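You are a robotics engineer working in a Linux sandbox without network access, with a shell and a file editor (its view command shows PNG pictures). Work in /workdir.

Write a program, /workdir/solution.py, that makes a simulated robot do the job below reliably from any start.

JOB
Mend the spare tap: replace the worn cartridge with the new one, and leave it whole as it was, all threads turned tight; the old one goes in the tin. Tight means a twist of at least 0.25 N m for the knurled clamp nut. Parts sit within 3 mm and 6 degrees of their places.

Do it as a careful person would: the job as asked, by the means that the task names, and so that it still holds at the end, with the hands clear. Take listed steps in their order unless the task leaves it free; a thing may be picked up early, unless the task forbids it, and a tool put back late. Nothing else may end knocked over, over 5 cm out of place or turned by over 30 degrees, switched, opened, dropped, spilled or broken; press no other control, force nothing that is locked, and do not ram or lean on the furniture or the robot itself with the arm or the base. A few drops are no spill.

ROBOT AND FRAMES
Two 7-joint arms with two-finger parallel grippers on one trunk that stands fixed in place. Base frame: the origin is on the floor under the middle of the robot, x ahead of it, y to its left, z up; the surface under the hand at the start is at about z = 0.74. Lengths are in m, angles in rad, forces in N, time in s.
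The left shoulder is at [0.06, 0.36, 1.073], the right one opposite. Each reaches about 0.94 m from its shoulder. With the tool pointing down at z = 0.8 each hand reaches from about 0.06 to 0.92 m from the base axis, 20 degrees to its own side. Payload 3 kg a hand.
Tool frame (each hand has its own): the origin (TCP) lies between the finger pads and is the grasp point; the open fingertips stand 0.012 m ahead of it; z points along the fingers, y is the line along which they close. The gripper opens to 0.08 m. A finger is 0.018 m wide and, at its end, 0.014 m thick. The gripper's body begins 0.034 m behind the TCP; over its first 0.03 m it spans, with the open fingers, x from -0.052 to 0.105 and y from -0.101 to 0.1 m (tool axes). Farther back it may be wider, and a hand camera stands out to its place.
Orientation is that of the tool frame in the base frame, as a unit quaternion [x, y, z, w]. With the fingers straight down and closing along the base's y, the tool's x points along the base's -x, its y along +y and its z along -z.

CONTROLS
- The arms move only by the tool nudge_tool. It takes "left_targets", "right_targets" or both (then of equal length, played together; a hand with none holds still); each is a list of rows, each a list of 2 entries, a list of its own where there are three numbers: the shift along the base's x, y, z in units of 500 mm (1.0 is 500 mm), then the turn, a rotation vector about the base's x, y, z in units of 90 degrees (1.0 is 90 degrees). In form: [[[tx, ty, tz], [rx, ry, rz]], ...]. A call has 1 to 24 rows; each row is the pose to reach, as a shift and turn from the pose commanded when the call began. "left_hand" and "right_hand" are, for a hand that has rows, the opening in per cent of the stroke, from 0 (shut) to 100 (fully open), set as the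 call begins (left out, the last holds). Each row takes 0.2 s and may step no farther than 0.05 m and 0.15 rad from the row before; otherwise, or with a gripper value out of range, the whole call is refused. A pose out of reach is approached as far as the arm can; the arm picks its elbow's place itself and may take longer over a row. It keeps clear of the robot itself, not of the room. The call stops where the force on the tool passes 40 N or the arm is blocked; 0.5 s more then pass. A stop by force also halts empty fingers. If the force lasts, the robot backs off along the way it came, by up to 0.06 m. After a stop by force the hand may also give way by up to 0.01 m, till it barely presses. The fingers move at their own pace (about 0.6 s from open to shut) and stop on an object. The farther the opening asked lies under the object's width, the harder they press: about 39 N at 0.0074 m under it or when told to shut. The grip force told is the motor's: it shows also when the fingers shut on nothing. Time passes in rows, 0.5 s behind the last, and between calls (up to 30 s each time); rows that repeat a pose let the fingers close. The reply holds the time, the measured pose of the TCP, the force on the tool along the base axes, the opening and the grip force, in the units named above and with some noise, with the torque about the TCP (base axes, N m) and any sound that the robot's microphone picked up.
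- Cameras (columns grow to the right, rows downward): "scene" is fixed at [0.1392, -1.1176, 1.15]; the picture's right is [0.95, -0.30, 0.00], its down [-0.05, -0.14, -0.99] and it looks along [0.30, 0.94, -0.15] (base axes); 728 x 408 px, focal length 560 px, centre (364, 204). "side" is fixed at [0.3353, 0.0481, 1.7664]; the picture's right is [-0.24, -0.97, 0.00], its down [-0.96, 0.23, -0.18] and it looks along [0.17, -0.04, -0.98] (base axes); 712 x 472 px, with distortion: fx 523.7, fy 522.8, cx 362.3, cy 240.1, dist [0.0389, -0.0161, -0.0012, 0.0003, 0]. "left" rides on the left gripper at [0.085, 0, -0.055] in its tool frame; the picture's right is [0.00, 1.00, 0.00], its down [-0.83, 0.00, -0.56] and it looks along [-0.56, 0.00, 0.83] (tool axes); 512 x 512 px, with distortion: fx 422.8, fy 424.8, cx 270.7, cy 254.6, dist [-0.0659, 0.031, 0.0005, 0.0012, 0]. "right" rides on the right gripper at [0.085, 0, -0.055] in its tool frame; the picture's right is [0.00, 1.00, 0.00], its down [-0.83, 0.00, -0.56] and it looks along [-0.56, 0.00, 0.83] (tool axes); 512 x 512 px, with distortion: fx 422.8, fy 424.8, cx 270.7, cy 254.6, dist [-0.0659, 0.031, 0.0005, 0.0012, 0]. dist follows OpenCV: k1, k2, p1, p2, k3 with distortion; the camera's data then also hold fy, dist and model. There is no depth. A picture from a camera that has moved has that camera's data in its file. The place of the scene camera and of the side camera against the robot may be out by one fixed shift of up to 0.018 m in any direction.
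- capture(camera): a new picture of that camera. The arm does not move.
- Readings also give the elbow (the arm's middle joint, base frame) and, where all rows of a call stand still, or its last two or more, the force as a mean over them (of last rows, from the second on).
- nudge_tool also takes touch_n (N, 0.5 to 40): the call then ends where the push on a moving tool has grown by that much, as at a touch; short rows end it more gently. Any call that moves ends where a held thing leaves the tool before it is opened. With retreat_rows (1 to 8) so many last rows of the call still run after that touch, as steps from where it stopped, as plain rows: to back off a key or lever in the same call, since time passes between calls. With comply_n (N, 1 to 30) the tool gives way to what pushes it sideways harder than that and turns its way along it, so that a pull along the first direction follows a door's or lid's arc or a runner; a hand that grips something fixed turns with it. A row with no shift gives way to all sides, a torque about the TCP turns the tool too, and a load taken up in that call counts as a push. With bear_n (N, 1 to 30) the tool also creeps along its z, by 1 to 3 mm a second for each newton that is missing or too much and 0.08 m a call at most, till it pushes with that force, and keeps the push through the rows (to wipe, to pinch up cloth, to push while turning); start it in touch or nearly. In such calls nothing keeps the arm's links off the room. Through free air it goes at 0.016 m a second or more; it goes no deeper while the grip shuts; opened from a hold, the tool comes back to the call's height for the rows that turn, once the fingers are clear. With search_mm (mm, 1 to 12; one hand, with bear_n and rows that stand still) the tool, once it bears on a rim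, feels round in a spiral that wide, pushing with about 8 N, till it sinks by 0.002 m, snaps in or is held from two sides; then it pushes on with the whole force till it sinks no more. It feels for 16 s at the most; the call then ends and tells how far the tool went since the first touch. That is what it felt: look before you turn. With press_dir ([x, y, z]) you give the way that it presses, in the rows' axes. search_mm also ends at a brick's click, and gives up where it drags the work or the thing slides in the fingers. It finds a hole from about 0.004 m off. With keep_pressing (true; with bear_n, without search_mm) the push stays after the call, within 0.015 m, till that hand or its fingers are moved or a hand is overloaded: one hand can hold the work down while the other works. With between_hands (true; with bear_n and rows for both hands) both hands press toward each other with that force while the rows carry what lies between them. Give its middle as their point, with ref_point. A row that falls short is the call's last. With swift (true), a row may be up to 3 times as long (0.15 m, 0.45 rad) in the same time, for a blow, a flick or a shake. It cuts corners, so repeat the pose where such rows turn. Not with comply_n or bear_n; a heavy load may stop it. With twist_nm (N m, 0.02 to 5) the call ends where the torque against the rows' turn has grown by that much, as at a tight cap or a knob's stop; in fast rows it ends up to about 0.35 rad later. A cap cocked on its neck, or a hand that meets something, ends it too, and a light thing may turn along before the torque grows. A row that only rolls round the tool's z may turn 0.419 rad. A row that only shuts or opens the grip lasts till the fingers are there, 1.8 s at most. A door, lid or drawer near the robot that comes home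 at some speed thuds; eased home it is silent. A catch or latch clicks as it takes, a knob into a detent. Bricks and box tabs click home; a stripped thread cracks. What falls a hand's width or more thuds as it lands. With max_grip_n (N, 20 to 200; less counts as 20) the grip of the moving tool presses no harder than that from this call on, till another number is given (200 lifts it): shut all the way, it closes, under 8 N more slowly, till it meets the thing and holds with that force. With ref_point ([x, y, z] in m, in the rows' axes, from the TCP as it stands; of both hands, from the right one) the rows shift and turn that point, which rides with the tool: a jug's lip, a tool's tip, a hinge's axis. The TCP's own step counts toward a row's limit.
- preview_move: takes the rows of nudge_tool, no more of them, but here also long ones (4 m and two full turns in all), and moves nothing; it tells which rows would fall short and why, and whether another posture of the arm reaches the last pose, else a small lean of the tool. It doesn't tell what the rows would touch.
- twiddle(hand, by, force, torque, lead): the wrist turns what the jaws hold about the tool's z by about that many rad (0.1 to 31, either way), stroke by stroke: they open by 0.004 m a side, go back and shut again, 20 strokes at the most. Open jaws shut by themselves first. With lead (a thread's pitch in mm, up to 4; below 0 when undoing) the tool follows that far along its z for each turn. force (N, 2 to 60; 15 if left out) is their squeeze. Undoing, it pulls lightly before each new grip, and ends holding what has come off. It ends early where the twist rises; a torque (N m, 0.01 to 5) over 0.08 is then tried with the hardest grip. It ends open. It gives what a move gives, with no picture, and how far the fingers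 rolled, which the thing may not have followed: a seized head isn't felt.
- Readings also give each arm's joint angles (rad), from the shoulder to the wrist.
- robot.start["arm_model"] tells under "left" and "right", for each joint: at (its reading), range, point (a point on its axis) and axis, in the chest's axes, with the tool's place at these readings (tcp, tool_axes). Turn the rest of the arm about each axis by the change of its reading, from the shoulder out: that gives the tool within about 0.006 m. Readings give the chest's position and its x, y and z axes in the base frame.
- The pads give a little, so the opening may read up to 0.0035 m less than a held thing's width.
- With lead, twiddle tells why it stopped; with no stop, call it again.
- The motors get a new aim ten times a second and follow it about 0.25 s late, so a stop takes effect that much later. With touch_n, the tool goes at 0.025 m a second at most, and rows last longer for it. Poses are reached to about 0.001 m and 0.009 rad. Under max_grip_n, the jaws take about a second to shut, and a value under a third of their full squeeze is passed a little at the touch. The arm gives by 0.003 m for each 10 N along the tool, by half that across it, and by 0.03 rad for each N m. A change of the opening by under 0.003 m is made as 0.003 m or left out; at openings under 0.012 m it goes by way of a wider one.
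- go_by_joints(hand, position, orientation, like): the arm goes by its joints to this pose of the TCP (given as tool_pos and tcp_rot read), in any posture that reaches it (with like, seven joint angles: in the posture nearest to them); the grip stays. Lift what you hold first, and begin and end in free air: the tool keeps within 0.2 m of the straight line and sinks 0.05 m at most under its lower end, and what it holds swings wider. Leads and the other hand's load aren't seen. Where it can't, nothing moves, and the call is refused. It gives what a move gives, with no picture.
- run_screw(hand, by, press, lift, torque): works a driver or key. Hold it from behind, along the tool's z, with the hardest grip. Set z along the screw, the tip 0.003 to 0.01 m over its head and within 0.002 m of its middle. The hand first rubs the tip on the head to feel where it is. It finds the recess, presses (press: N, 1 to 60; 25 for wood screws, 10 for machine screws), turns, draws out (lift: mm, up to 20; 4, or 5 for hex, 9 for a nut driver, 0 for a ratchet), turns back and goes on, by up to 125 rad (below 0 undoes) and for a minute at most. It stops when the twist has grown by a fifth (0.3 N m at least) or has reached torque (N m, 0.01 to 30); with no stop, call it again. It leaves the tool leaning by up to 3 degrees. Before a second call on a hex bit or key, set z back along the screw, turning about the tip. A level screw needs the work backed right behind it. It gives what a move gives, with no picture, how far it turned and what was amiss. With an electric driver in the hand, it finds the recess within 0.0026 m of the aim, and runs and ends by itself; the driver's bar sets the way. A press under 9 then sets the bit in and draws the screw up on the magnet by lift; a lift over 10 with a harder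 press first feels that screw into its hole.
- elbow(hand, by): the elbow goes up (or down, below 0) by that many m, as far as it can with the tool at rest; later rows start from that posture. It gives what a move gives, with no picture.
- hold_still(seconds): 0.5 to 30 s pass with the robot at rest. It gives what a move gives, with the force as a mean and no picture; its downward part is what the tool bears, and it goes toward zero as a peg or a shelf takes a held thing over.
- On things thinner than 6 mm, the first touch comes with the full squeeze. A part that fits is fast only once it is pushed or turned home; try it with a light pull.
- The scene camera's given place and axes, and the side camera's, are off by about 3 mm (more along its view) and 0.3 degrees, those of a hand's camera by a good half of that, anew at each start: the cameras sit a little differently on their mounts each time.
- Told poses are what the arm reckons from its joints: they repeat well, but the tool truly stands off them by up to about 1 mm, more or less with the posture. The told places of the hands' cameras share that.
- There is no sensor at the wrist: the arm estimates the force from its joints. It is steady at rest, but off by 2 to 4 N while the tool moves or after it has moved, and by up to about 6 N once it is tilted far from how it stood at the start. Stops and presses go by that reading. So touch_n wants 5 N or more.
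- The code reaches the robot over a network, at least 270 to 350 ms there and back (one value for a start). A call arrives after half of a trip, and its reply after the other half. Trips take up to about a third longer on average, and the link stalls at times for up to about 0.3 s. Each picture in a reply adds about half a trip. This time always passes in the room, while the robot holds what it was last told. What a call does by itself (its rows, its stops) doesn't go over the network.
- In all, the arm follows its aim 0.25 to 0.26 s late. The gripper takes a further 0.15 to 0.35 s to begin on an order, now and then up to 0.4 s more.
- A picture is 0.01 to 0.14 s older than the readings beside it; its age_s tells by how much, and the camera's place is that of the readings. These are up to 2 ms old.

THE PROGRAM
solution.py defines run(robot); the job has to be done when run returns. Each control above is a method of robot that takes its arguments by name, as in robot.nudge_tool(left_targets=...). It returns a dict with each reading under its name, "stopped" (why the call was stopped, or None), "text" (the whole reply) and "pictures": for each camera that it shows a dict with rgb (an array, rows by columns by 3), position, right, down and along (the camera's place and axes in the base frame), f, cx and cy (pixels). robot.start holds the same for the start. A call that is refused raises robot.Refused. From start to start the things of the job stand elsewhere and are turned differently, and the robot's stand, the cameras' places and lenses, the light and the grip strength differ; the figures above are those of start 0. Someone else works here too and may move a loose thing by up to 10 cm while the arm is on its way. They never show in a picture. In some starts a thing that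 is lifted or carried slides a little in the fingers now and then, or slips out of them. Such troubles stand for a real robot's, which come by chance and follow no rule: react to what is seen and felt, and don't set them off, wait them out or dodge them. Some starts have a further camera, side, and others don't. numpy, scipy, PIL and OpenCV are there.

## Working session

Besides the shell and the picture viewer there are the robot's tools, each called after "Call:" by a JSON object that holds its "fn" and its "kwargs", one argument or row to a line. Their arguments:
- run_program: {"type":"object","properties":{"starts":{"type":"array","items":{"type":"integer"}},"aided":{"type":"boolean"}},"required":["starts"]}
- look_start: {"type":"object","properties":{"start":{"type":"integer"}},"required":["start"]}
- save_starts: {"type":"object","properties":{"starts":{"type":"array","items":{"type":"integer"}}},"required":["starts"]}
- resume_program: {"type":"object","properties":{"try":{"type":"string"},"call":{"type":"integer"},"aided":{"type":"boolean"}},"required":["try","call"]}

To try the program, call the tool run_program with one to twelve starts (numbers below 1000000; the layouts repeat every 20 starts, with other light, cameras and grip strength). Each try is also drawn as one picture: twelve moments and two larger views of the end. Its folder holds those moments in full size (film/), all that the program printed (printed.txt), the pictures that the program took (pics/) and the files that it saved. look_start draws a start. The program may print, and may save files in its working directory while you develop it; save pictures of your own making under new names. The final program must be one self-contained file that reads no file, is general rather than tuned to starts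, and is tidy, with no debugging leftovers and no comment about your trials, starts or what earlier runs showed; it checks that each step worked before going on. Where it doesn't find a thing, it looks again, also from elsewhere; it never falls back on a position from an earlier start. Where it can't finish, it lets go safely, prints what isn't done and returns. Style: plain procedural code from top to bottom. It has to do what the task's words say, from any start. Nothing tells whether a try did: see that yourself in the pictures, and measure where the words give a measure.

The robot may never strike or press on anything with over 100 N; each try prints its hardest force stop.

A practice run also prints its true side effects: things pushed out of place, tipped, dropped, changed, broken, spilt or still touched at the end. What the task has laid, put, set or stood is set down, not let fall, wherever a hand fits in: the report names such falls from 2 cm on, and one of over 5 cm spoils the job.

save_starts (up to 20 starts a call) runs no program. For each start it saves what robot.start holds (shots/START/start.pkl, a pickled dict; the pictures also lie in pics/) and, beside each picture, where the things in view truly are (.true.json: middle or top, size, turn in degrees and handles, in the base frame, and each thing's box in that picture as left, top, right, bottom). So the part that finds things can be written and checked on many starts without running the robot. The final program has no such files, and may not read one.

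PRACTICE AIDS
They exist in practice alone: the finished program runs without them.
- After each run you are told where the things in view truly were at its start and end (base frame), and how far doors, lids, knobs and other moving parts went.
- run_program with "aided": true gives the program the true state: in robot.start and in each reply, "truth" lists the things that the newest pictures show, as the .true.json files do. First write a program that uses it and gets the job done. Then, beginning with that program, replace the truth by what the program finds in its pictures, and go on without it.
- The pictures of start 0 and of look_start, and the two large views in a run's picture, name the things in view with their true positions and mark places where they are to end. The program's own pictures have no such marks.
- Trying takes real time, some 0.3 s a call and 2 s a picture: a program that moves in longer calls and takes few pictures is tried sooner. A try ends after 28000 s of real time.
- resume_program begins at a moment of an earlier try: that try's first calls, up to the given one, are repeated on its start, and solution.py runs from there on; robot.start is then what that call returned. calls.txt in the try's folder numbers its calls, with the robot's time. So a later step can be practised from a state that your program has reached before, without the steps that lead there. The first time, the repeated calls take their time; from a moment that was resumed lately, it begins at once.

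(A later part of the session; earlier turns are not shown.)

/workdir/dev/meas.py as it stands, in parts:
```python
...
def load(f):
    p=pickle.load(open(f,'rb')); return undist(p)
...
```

View /tmp/a.png

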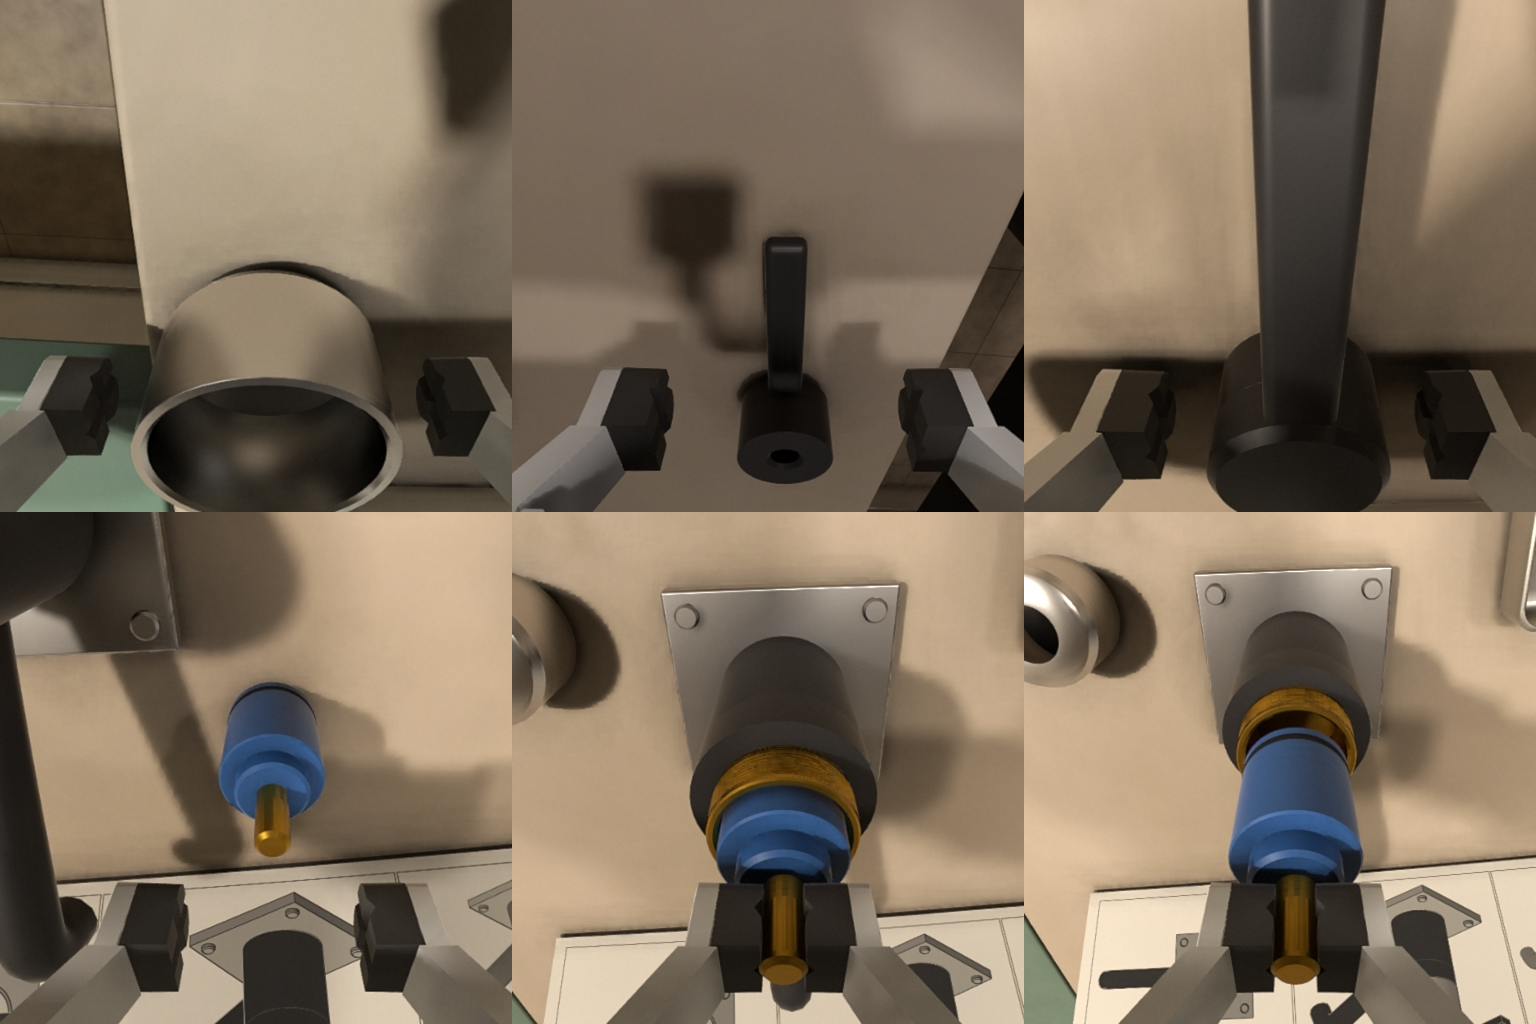

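```bash
cd /workdir; ls; ls dev runs | head -120
```

```text
dev
mont.py
pics
runs
shots
solution.py
start0
summ.py
dev:
aided1.py
base0.py
base1.py
meas.py

runs:
002_start0
003_start0
004_start0
005_start0
006_start0
007_start0
008_start0
009_start0
010_start0
011_start0
012_start1
012_start2
012_start3
013_start1
013_start2
013_start3
014_start4
014_start5
014_start6
014_start7
014_start8
014_start9
015_start4
016_start1
016_start3
016_start4
017_start10
017_start11
017_start12
017_start5
017_start6
017_start9
018_start12
019_start12
020_start12
021_start5
022_start5
```

```bash
cd /workdir; cat dev/aided1.py; cat dev/meas.py
```

```text
import numpy as np, cv2, pickle
from scipy.spatial.transform import Rotation as Rot
np.set_printoptions(suppress=True)
UP = np.array([0, 0, 1.0])
DOWN = Rot.from_quat([0, 1, 0, 0])
SIDE = {'left': -1, 'right': 1}
TABLE = 0.74
S = {'aim': {}, 'yaw': {}, 'pitch': {}, 'n': 0, 'truth': {}, 'log': []}
NAMES = {'lever': 'spare tap lever', 'dome': 'dome cover', 'nut': 'knurled clamp nut', 'worn': 'worn cartridge', 'new': 'new cartridge', 'tin': 'tin'}
PART = {'lever': dict(r=0.018, h=0.026, seat=0.123, grip=0.015, w=0.036), 'dome': dict(r=0.0285, h=0.037, seat=0.083, grip=0.025, w=0.057),
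        'nut': dict(r=0.0245, h=0.025, seat=0.087, grip=0.020, w=0.049), 'worn': dict(r=0.0175, h=0.072, seat=0.065, grip=0.066, w=0.0095),
        'new': dict(r=0.0175, h=0.072, seat=0.065, grip=0.066, w=0.0095)}
class Stop(Exception): pass

def pose(hand):
    r = S['r']
    return np.array(r[hand + '_tool_pos']), Rot.from_quat(r[hand + '_tcp_rot'])

def facing(yaw, pitch=0.0):
    return Rot.from_euler('yz', [-pitch, yaw]) * DOWN

def show(tag, hand):
    r = S['r']; p, q = pose(hand)
    e = (q * DOWN.inv()).as_euler('xyz', degrees=True)
    print(tag, hand[0], 't=%.1f' % r['time_s'], np.round(p, 4), 'err', np.round(1000 * (p - S['aim'][hand][0]), 1), np.round(e, 1), 'F', r[hand + '_force'], 'Tz', r[hand + '_ft_torque'][2], 'w', r[hand + '_grip_width'], 'g', r[hand + '_grasp_force'], 'j7', r[hand + '_joint angles'][6])
    extra = [l for l in r['text'].split('\n') if not l.startswith(('left_', 'right_', 'time_s', 'chest')) and 'joints allow' not in l and 'as was asked' not in l]
    if extra: print('   !!', ' | '.join(extra))

def play(hand, poses, opening=None, tag='', **opts):
    p0, r0 = S['aim'][hand]
    rows = [[((p - p0) / 0.5).tolist(), ((r * r0.inv()).as_rotvec() / (np.pi / 2)).tolist()] for p, r in poses]
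    if opening is not None:
        opts[hand + '_hand'] = float(np.clip(opening / 0.08 * 100, 0, 100))
    S['r'] = S['robot'].nudge_tool(**{hand + '_targets': rows}, **opts)
    why = S['r']['stopped']
    p, r = pose(hand)
    if not why:
        S['aim'][hand] = poses[-1]
    elif "row's line" in why:
        d = poses[-1][0] - p0
        k = np.clip((p - p0) @ d / max(d @ d, 1e-12), 0, 1)
        S['aim'][hand] = (p0 + k * d, poses[int(k * (len(poses) - 1))][1])
    else:
        S['aim'][hand] = (p, r)
    show(tag, hand)
    return why

def go(hand, to=None, yaw=None, pitch=None, step=0.04, turn=0.13, rest=0, opening=None, **opts):
    p0 = S['aim'][hand][0]; y0 = S['yaw'][hand]; t0 = S['pitch'][hand]
    to = p0 if to is None else np.array(to, float)
    yaw = y0 if yaw is None else yaw
    pitch = t0 if pitch is None else pitch
    n = max(1, int(np.ceil(max(np.linalg.norm(to - p0) / step, np.hypot(yaw - y0, pitch - t0) / turn))))
    ks = [min(1, (i + 1) / n) for i in range(n + rest)]
    for i in range(0, len(ks), 24):
        why = play(hand, [(p0 + k * (to - p0), facing(y0 + k * (yaw - y0), t0 + k * (pitch - t0))) for k in ks[i:i + 24]], opening, **opts)
        e = (S['aim'][hand][1] * DOWN.inv()).as_euler('xyz')
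        near = y0 + np.mean(ks[i:i + 24]) * (yaw - y0)
        S['yaw'][hand] = near + (e[2] - near + np.pi) % (2 * np.pi) - np.pi
        S['pitch'][hand] = -e[1] if (pitch or t0) else 0.0
        if why: return why

def look(hand, tag):
    r = S['robot'].capture(camera=hand)
    for t in r['truth']: S['truth'][t['name']] = t
    pic = r['pictures'][hand]
    S['n'] += 1
    pickle.dump(dict(pic=pic, truth=r['truth'], hand=hand, tag=tag, pos=S['r'][hand + '_tool_pos'], rot=S['r'][hand + '_tcp_rot'], w=S['r'][hand + '_grip_width']), open('v%03d_%s.pkl' % (S['n'], tag), 'wb'))
    for t in r['truth']:
        old = S.setdefault('seen', {}).get(t['name'])
        if t['name'] in NAMES.values():
            if old and t['name'] != NAMES.get(S.get('held')) and np.linalg.norm(np.subtract(old['centre'], t['centre'])) > 0.006:
                print('   !! MOVED', t['name'], old['centre'], old['yaw'], '->', t['centre'], t['yaw'], t['tilt'])
            S['seen'][t['name']] = t

def true(name):
    t = S['truth'][NAMES[name]]
    p = np.array([*t['centre'][:2], t['foot_top_z'][0]]); yaw = np.radians(t['yaw'] + 90)
    if name == 'lever': p[:2] += 0.033 * np.array([np.cos(yaw), np.sin(yaw)])
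    return p, yaw, t['tilt']

def inhand(hand, name):
    look(hand, 'held_' + name)
    p, yaw, tilt = true(name)
    d = S['aim'][hand][1].inv().apply(p - pose(hand)[0]) - [0, 0, PART[name]['grip']]
    print('   %s INHAND' % ('!!' if tilt > 1 or np.abs(d).max() > 0.002 else ''), name, np.round(d * 1000, 1), 'tilt', tilt, 'yaw', round(np.degrees(yaw - S['yaw'][hand])))
    return p

def obstacles(skip=None):
    T = S['tap']; o = [(T[0], T[1], 0.029, 0.89 if S['stage'] < 1 else 0.877), (T[0], T[1], 0.066, 0.752)]
    o += [(T[0] + d, T[1], 0.012, 0.825) for d in np.arange(0.03, 0.14, 0.01)]
    o += [(T[0] - 0.053 + d, T[1] + 0.282, 0.012, 0.905) for d in (-0.03, 0, 0.03)] + [(T[0] + 0.09, T[1] + 0.29, 0.028, 0.857), (T[0] - 0.15, T[1] + 0.294, 0.025, 0.755)]
    for n in NAMES:
        if n == skip or NAMES[n] not in S['truth']: continue
        p, yaw, _ = true(n)
        if n == 'tin': o.append((p[0], p[1], 0.065, 0.766)); o.append((p[0], p[1], 0.02, 0.816 if skip != 'worn' else 0.766))
        elif np.linalg.norm(p[:2] - T[:2]) > 0.03:
            o.append((p[0], p[1], PART[n]['r'], TABLE + PART[n]['h']))
            if n == 'lever': o += [(p[0] - d * np.cos(yaw), p[1] - d * np.sin(yaw), 0.01, TABLE + 0.025) for d in (0.03, 0.055, 0.08)]
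    return np.array(o)

def clearance(o, p, yaw, opening):
    d = (o[:, :2] - p[:2]) @ np.array([[np.cos(yaw), -np.sin(yaw)], [np.sin(yaw), np.cos(yaw)]])
    best = 1
    for x0, x1, y, z in [(-0.011, 0.011, opening / 2 + 0.026, -0.012), (-0.035, 0.035, 0.102, 0.034), (-0.107, 0.054, 0.03, 0.034)]:
        flat = np.hypot(np.maximum(0, np.maximum(x0 - d[:, 0], d[:, 0] - x1)), np.maximum(0, np.abs(d[:, 1]) - y)) - o[:, 2]
        best = min(best, np.maximum(flat, p[2] + z - o[:, 3]).min())
    return best

def azimuth(hand, p): return np.arctan2(p[1] + SIDE[hand] * 0.36, p[0] - 0.06)
def reach(hand, p): return np.hypot(p[1] + SIDE[hand] * 0.36, p[0] - 0.06)
def yaws(hand, p): return azimuth(hand, p) + SIDE[hand] * np.radians(np.arange(-55, 181, 10))
def best_yaw(hand, p, opening, skip, only=None):
    o = obstacles(skip)
    c = [(min(clearance(o, p, y, opening), 0.025) - 0.002 * abs(y), y) for y in (yaws(hand, p) if only is None else only)]
    return max(c)

def away(hand):
    go(hand, [*S['aim'][hand][0][:2], max(S['aim'][hand][0][2], 1.02)], tag='up')
    go(hand, [0.36, -SIDE[hand] * 0.40, 1.08], 0, 0, tag='away')

def use(hand):
    if S.get('active') not in (None, hand): away(S['active'])
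    S['active'] = hand

def held(hand, name):
    if S['r'][hand + '_grip_width'] < PART[name]['w'] - 0.005:
        print('   !! LOST', name)
        S['held'] = None
        S['robot'].hold_still(seconds=2)
        r = S['robot'].capture(camera='scene')
        print([t for t in r['truth'] if t['name'] == NAMES[name]])
        raise Stop('lost ' + name)

def carry(hand, name, to, yaw):
    z = max(0.915 + PART[name]['grip'], 0.93)
    go(hand, [*S['aim'][hand][0][:2], z], step=0.03, tag='lift'); held(hand, name)
    inhand(hand, name)
    go(hand, [*to[:2], z], yaw, step=0.03, tag='carry'); held(hand, name)

def set_down(hand, name, at, yaw):
    carry(hand, name, at, yaw)
    inhand(hand, name)
    if name == 'worn':
        now = true('tin')[0]
        if np.linalg.norm(now[:2] - at[:2]) > 0.01:
            at = np.array([*now[:2], at[2]]); carry(hand, name, at, yaw)
    go(hand, at + UP * (PART[name]['grip'] + 0.015), step=0.03, tag='lower'); held(hand, name)
    go(hand, at + UP * (PART[name]['grip'] - 0.005), step=0.003, touch_n=7, tag='set')
    inhand(hand, name)
    go(hand, opening=PART[name]['w'] + 0.022, tag='open'); S['held'] = None
    go(hand, at + UP * 0.19, tag='leave')
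    look(hand, 'laid_' + name)

def park(hand, name):
    T = S['tap']; o = obstacles(name); best = []
    for dx in np.arange(-0.19, 0.1, 0.01):
        for dy in np.arange(-0.2, 0.2, 0.01):
            p = T + [dx, dy, PART[name]['grip']]
            gap = (np.linalg.norm(o[:, :2] - p[:2], axis=1) - o[:, 2]).min() - PART[name]['r']
            if gap < 0.025 or reach(hand, p) > 0.7: continue
            ys = yaws(hand, p)[::2]
            if name == 'lever':
                ys = [y for y in ys if all((np.linalg.norm(o[:, :2] - p[:2] + d * np.array([np.cos(y), np.sin(y)]), axis=1) - o[:, 2]).min() > 0.03 for d in (0.04, 0.08))]
                if not ys: continue
            c, y = best_yaw(hand, p, PART[name]['w'] + 0.022, name, ys)
            best.append((c - 0.05 * np.hypot(dx, dy), y, dx, dy))
    c, y, dx, dy = max(best)
    print('park', name, np.round([c, y, dx, dy], 3))
    set_down(hand, name, T + [dx, dy, 0], y)

def take_off(hand, name):
    T = S['tap']; P = PART[name]; at = T + UP * (P['seat'] + P['grip'])
    go(hand, T + UP * 0.19, 0.0, opening=P['w'] + 0.022, tag='over')
    look(hand, 'tap_' + name)
    go(hand, at, step=0.025, rest=1, tag='down')
    S['held'] = name
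    if name == 'nut':
        y0 = azimuth(hand, T) + SIDE[hand] * np.radians(60) - 2.0
        for i in range(9):
            go(hand, yaw=y0, turn=0.38, tag='back')
            go(hand, opening=0, tag='shut')
            go(hand, S['aim'][hand][0] + UP * 0.00095, y0 + 4.0, turn=0.38, tag='undo')
            if i >= 3:
                p = S['aim'][hand][0]
                go(hand, p + UP * 0.004, step=0.002, rest=2, tag='pull')
                if pose(hand)[0][2] > p[2] + 0.0025: break
                go(hand, p, tag='ease')
            go(hand, opening=P['w'] + 0.012, tag='open')
    else:
        go(hand, opening=0, tag='shut')
        inhand(hand, name)
    go(hand, S['aim'][hand][0] + UP * 0.04, step=0.005, tag='draw'); held(hand, name)

def pick(hand, name):
    P = PART[name]; opening = max(P['w'] + 0.022, 0.04)
    for i in range(5):
        p, pyaw, tilt = true(name)
        at = p + UP * P['grip']
        only = None
        if name == 'lever':
            only = [y for y in pyaw + np.pi * np.arange(-3, 4) if -1.05 < SIDE[hand] * (y - azimuth(hand, p)) < 3.2]
        c, y = best_yaw(hand, at, opening, name, only)
        print('pick', name, p, round(c, 3), round(y, 2))
        go(hand, [*S['aim'][hand][0][:2], max(0.94, S['aim'][hand][0][2])], tag='up')
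        go(hand, [*p[:2], 0.94], y, opening=opening, tag='over')
        look(hand, 'high_' + name)
        if np.linalg.norm(true(name)[0] - p) > 0.004: continue
        go(hand, p + UP * (P['h'] + 0.03), step=0.03, tag='low')
        look(hand, 'low_' + name)
        if np.linalg.norm(true(name)[0] - p) > 0.004: continue
        go(hand, at, step=0.015, rest=1, tag='down')
        look(hand, 'at_' + name)
        if np.linalg.norm(true(name)[0] - p) > 0.004: continue
        go(hand, opening=0, tag='shut'); S['held'] = name
        held(hand, name)
        return y - pyaw
    raise Stop('pick')

def put_on(hand, name, yaw):
    T = S['tap']; P = PART[name]; at = T + UP * (P['seat'] + P['grip'])
    carry(hand, name, T, yaw)
    top = TABLE + (0.098 if name == 'new' else 0.137)
    go(hand, [*T[:2], top + 0.008 + P['grip']], step=0.02, rest=1, tag='above'); held(hand, name)
    inhand(hand, name)
    for i in range(4):
        go(hand, [*S['aim'][hand][0][:2], at[2] - 0.003], step=0.004, touch_n=10, tag='onto')
        if pose(hand)[0][2] < at[2] + (0.007 if name == 'nut' else 0.003): break
        go(hand, pose(hand)[0] - UP * 0.004, step=0.002, rest=1, tag='coax')
    else: raise Stop('stuck ' + name)
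    inhand(hand, name)
    if name in ('dome', 'lever'):
        go(hand, pose(hand)[0] - UP * 0.0105, step=0.002, rest=2, tag='press')
        go(hand, pose(hand)[0] - UP * 0.002, tag='ease')
    if name == 'nut':
        go(hand, pose(hand)[0] - UP * 0.0015, tag='bear')
        for i in range(9):
            why = go(hand, S['aim'][hand][0] - UP * 0.00095, yaw - 4.0, turn=0.2, twist_nm=0.55, tag='screw')
            if why: break
            go(hand, opening=P['w'] + 0.012, tag='open')
            go(hand, yaw=yaw, turn=0.38, tag='back')
            go(hand, opening=0, tag='shut')
        for i in range(2): go(hand, yaw=S['yaw'][hand] - 0.04, turn=0.02, rest=3, tag='tight')
    go(hand, opening=P['w'] + 0.022, tag='open'); S['held'] = None
    go(hand, T + UP * 0.2, tag='leave')
    look(hand, 'on_' + name)

def job():
    for h in SIDE:
        go(h, [0.40, -SIDE[h] * 0.19, 1.10], SIDE[h] * 0.6, tag='survey')
        look(h, 'survey')
    S['tap'] = T = np.array([*true('dome')[0][:2], TABLE]); S['stage'] = 0
    main = 'left' if T[1] > 0.025 else 'right'
    other = 'left' if main == 'right' else 'right'
    away(main)
    for h in (other, main):
        use(h)
        for k in ((-1, 1, 3) if h == other else (-1, 1, 3)):
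            go(h, T + UP * 0.27, azimuth(h, T) + SIDE[h] * np.radians(5 + 57 * k), turn=0.13 if k < 0 else 0.38, rest=1, tag='cal')
            look(h, 'cal')
        go(h, yaw=0, turn=0.38, tag='back')
    for name in ('lever', 'dome', 'nut'):
        take_off(main, name); S['stage'] += 1
        park(main, name)
    tin = true('tin')[0]
    h = main if reach(main, tin) < 0.72 else other
    use(h); take_off(h, 'worn')
    tin = true('tin')[0] + UP * 0.004
    set_down(h, 'worn', tin, best_yaw(h, tin + UP * 0.066, 0.035, 'worn')[1])
    h = main if reach(main, true('new')[0]) < 0.72 else other
    use(h); pick(h, 'new'); put_on(h, 'new', S['yaw'][h])
    use(main)
    pick(main, 'nut'); put_on(main, 'nut', azimuth(main, T) + SIDE[main] * np.radians(60) + 2.0)
    pick(main, 'dome'); put_on(main, 'dome', 0.0)
    d = pick(main, 'lever'); put_on(main, 'lever', 0.0 if np.cos(d) > 0 else SIDE[main] * np.pi)
    away(main)

def run(robot):
    S['robot'] = robot; S['r'] = robot.start
    for t in robot.start['truth']: S['truth'][t['name']] = t
    for h in SIDE:
        S['aim'][h] = pose(h); S['yaw'][h] = 0.0; S['pitch'][h] = 0.0
    try:
        job()
        print('DONE')
    except Stop as e:
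        print('STOP', e)
    print('.' * 2000)
import pickle, numpy as np, cv2
def load(f):
    p=pickle.load(open(f,'rb')); return undist(p)
def undist(p):
    f=p['f']; fy=p.get('fy',f)
    K=np.array([[f,0,p['cx']-.5],[0,fy,p['cy']-.5],[0,0,1]])
    img=cv2.undistort(p['rgb'],K,np.array(p.get('dist',np.zeros(5)),float))
    return dict(img=img,K=K,R=np.array([p['right'],p['down'],p['along']]),c=np.array(p['position']))
def ortho(v,o,ex,ey,w,h,res):
    # plane through o with image axes ex, ey
    ex=np.array(ex,float);ey=np.array(ey,float)
    M=v['K']@v['R']@np.stack([ex*res,ey*res,np.array(o)-v['c']],1)
    return cv2.warpPerspective(v['img'],M,(w,h),flags=cv2.WARP_INVERSE_MAP|cv2.INTER_CUBIC)
def grid(im,res,step,x0,y0,sx=1,sy=1):
    im=im.copy(); n=step/res
    ov=im.copy()
    for i in range(int(im.shape[1]/n)+1):
        cv2.line(ov,(int(round(i*n)),0),(int(round(i*n)),im.shape[0]),(0,255,0),1)
    for i in range(int(im.shape[0]/n)+1):
        cv2.line(ov,(0,int(round(i*n))),(im.shape[1],int(round(i*n))),(0,255,0),1)
    im=cv2.addWeighted(im,0.75,ov,0.25,0)
    for i in range(0,int(im.shape[1]/n)+1,2): cv2.putText(im,'%d'%round(1000*(x0+sx*i*step)),(int(i*n)+2,12),0,0.4,(255,0,0),1)
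    for i in range(0,int(im.shape[0]/n)+1,2): cv2.putText(im,'%d'%round(1000*(y0+sy*i*step)),(2,int(i*n)-2),0,0.4,(255,0,0),1)
    return im
```

```bash
cd /workdir; ls runs/017_start12 | head -80; cat > dev/showv.py <<'E'
import sys,pickle,numpy as np,cv2
cols=int(sys.argv[1]); sc=float(sys.argv[2]); out=sys.argv[3]
ims=[]
for f in sys.argv[4:]:
    d=pickle.load(open(f,'rb')); im=d['pic']['rgb'][:,:,::-1].copy()
    im=cv2.resize(im,None,fx=sc,fy=sc,interpolation=cv2.INTER_AREA)
    cv2.putText(im,f.split('/')[-1][:-4],(3,14),0,0.45,(0,0,255),1)
    ims.append(im)
while len(ims)%cols: ims.append(np.zeros_like(ims[0]))
cv2.imwrite(out,np.vstack([np.hstack(ims[i:i+cols]) for i in range(0,len(ims),cols)]))
E
python3 dev/showv.py 4 0.75 /tmp/a.png runs/017_start12/v00[1-9]*.pkl runs/017_start12/v01[0-2]*.pkl
```

```text
calls.txt
film
film.png
pics
printed.txt
solution.py
v001_survey.pkl
v002_tap_lever.pkl
v003_held_lever.pkl
v004_held_lever.pkl
v005_held_lever.pkl
v006_held_lever.pkl
v007_laid_lever.pkl
v008_tap_dome.pkl
v009_held_dome.pkl
v010_held_dome.pkl
v011_held_dome.pkl
v012_held_dome.pkl
v013_laid_dome.pkl
v014_tap_nut.pkl
v015_held_nut.pkl
v016_held_nut.pkl
v017_held_nut.pkl
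v018_laid_nut.pkl
v019_high_new.pkl
v020_low_new.pkl
v021_at_new.pkl
v022_held_new.pkl
v023_held_new.pkl
v024_held_new.pkl
v025_held_new.pkl
v026_held_new.pkl
v027_laid_new.pkl
v028_high_nut.pkl
v029_low_nut.pkl
v030_at_nut.pkl
v031_held_nut.pkl
v032_held_nut.pkl
v033_held_nut.pkl
v034_held_nut.pkl
v035_held_nut.pkl
v036_laid_nut.pkl
v037_high_dome.pkl
v038_low_dome.pkl
v039_at_dome.pkl
v040_held_dome.pkl
v041_held_dome.pkl
v042_held_dome.pkl
v043_held_dome.pkl
v044_held_dome.pkl
v045_laid_dome.pkl
v046_high_lever.pkl
v047_low_lever.pkl
v048_at_lever.pkl
v049_held_lever.pkl
v050_held_lever.pkl
v051_held_lever.pkl
v052_held_lever.pkl
v053_held_lever.pkl
v054_laid_lever.pkl
v055_high_new.pkl
v056_low_new.pkl
v057_at_new.pkl
v058_held_new.pkl
v059_held_new.pkl
v060_held_new.pkl
v061_held_new.pkl
v062_held_new.pkl
v063_laid_new.pkl
v064_high_nut.pkl
v065_low_nut.pkl
v066_at_nut.pkl
v067_held_nut.pkl
v068_held_nut.pkl
v069_held_nut.pkl
v070_held_nut.pkl
v071_held_nut.pkl
v072_laid_nut.pkl
v073_high_dome.pkl
v074_low_dome.pkl
```

View /tmp/a.png

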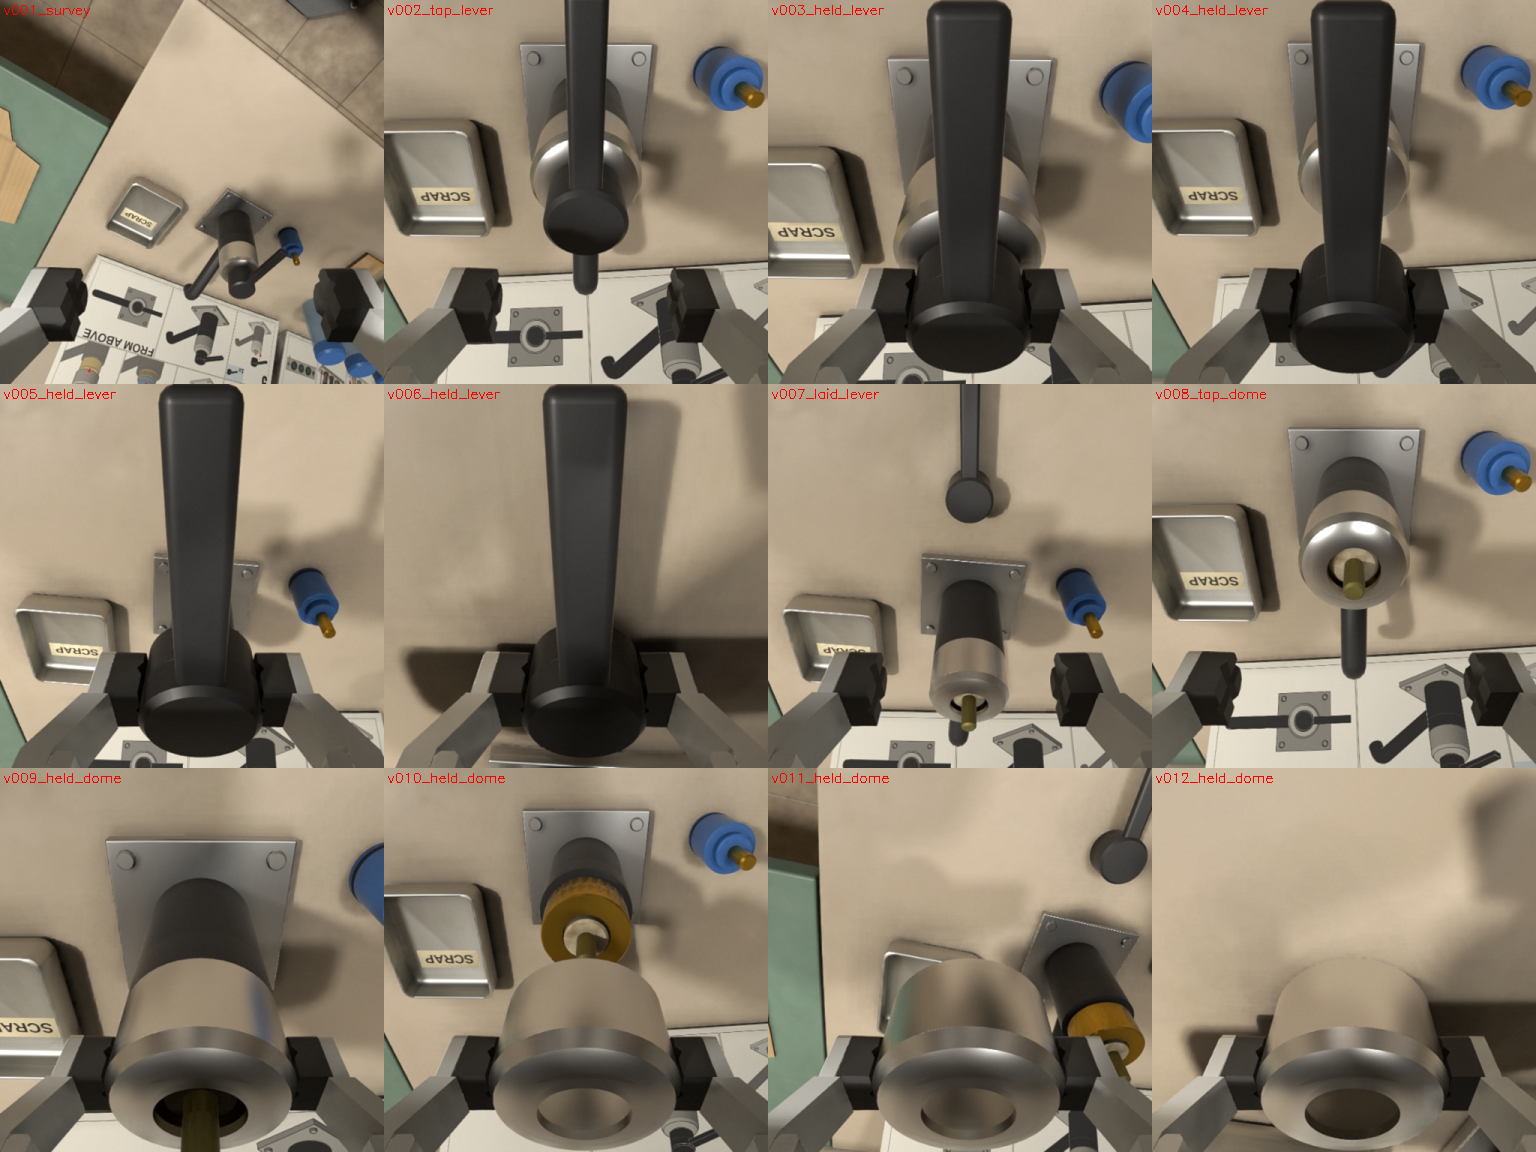

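```bash
cd /workdir; python3 - <<'E'
import pickle,numpy as np
d=pickle.load(open('runs/017_start12/v002_tap_lever.pkl','rb'))
print({k:(v if k!='rgb' else v.shape) for k,v in d['pic'].items()}); print(d['pos'],d['rot'],d['w'])
for t in d['truth']: print(t)
E
python3 - <<'E'
import pickle,cv2,numpy as np
fs=['runs/017_start12/v008_tap_dome.pkl','runs/017_start12/v014_tap_nut.pkl','runs/017_start12/v020_low_new.pkl','runs/017_start12/v024_held_new.pkl','runs/017_start12/v029_low_nut.pkl','runs/017_start12/v027_laid_new.pkl']
import os; os.chdir('/workdir')
ims=[pickle.load(open(f,'rb'))['pic']['rgb'][:,:,::-1] for f in fs]
cv2.imwrite('/tmp/a.png',np.vstack([np.hstack(ims[:3]),np.hstack(ims[3:])]))
E
```

```text
{'position': array([ 4.973e-01, -4.000e-04,  9.833e-01]), 'right': array([ 0.e+00,  1.e+00, -6.e-04]), 'down': array([8.265e-01, 3.000e-04, 5.630e-01]), 'along': array([ 5.630e-01, -5.000e-04, -8.265e-01]), 'f': 422.8, 'cx': 270.7, 'cy': 254.6, 'fy': 424.8, 'dist': array([-0.0659,  0.031 ,  0.0005,  0.0012,  0.    ]), 'model': 'radial', 'age_s': 0.028, 'rgb': (512, 512, 3)}
[0.5818, 0.0001, 0.9298] [0.0, 1.0, 0.0, 0.0] 0.0581
{'name': 'new cartridge', 'centre': [0.554, 0.099, 0.776], 'size': [0.035, 0.035, 0.072], 'yaw': -168.0, 'tilt': 0, 'foot_top_z': [0.74, 0.812]}
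{'name': 'dome cover', 'centre': [0.583, 0.0, 0.842], 'size': [0.057, 0.057, 0.037], 'yaw': -90.0, 'tilt': 0, 'foot_top_z': [0.823, 0.86]}
{'name': 'spare tap lever', 'centre': [0.55, 0.0, 0.876], 'size': [0.036, 0.102, 0.026], 'yaw': -90.0, 'tilt': 0, 'foot_top_z': [0.863, 0.889]}
{'name': 'scrap tray', 'top': [0.648, -0.135, 0.744], 'size': [0.084, 0.104], 'yaw': -90.0}
{'name': 'tin', 'centre': [0.648, -0.135, 0.753], 'size': [0.09, 0.11, 0.026], 'yaw': -90.0, 'tilt': 0, 'foot_top_z': [0.74, 0.766]}
{'name': 'leaflet', 'centre': [0.867, 0.059, 0.873], 'size': [0.42, 0.193, 0.265], 'yaw': -85.0, 'tilt': 0, 'foot_top_z': [0.74, 1.005]}
{'name': 'swivel spout', 'centre': [0.53, 0.282, 0.825], 'size': [0.023, 0.073, 0.156], 'yaw': -90.0, 'tilt': 3, 'foot_top_z': [0.745, 0.905]}
{'name': 'filter housing', 'centre': [0.673, 0.29, 0.798], 'size': [0.056, 0.056, 0.117], 'yaw': -90.0, 'tilt': 0, 'foot_top_z': [0.74, 0.857]}
{'name': 'spout holder', 'centre': [0.548, 0.282, 0.751], 'size': [0.056, 0.09, 0.023], 'yaw': -90.0, 'tilt': 0, 'foot_top_z': [0.74, 0.763]}
{'name': 'centring ring', 'centre': [0.433, 0.372, 0.746], 'size': [0.046, 0.046, 0.012], 'yaw': -90.0, 'tilt': 0, 'foot_top_z': [0.74, 0.752]}
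{'name': 'centring ring', 'centre': [0.433, 0.45, 0.746], 'size': [0.046, 0.046, 0.012], 'yaw': -90.0, 'tilt': 0, 'foot_top_z': [0.74, 0.752]}
{'name': 'centring ring', 'centre': [0.433, 0.294, 0.746], 'size': [0.046, 0.046, 0.012], 'yaw': -90.0, 'tilt': 0, 'foot_top_z': [0.74, 0.752]}
{'name': 'housing seal', 'centre': [0.433, 0.551, 0.743], 'size': [0.056, 0.056, 0.006], 'yaw': -90.0, 'tilt': 0, 'foot_top_z': [0.74, 0.746]}
{'name': 'filter base', 'centre': [0.553, 0.51, 0.763], 'size': [0.33, 0.092, 0.046], 'yaw': -90.0, 'tilt': 0, 'foot_top_z': [0.74, 0.786]}
{'name': 'brown pizza box lid flap', 'centre': [0.735, -0.331, 0.741], 'handles': [[0.735, -0.318, 0.741]], 'moves': 'turns', 'axis': [1.0, 0.0, 0.0], 'pivot': [0.735, -0.352, 0.741], 'now': 0.0, 'shut_open': [90.0, 0.0]}
{'name': 'filter housing', 'centre': [0.673, 0.38, 0.798], 'size': [0.056, 0.056, 0.117], 'yaw': -90.0, 'tilt': 0, 'foot_top_z': [0.74, 0.857]}
```

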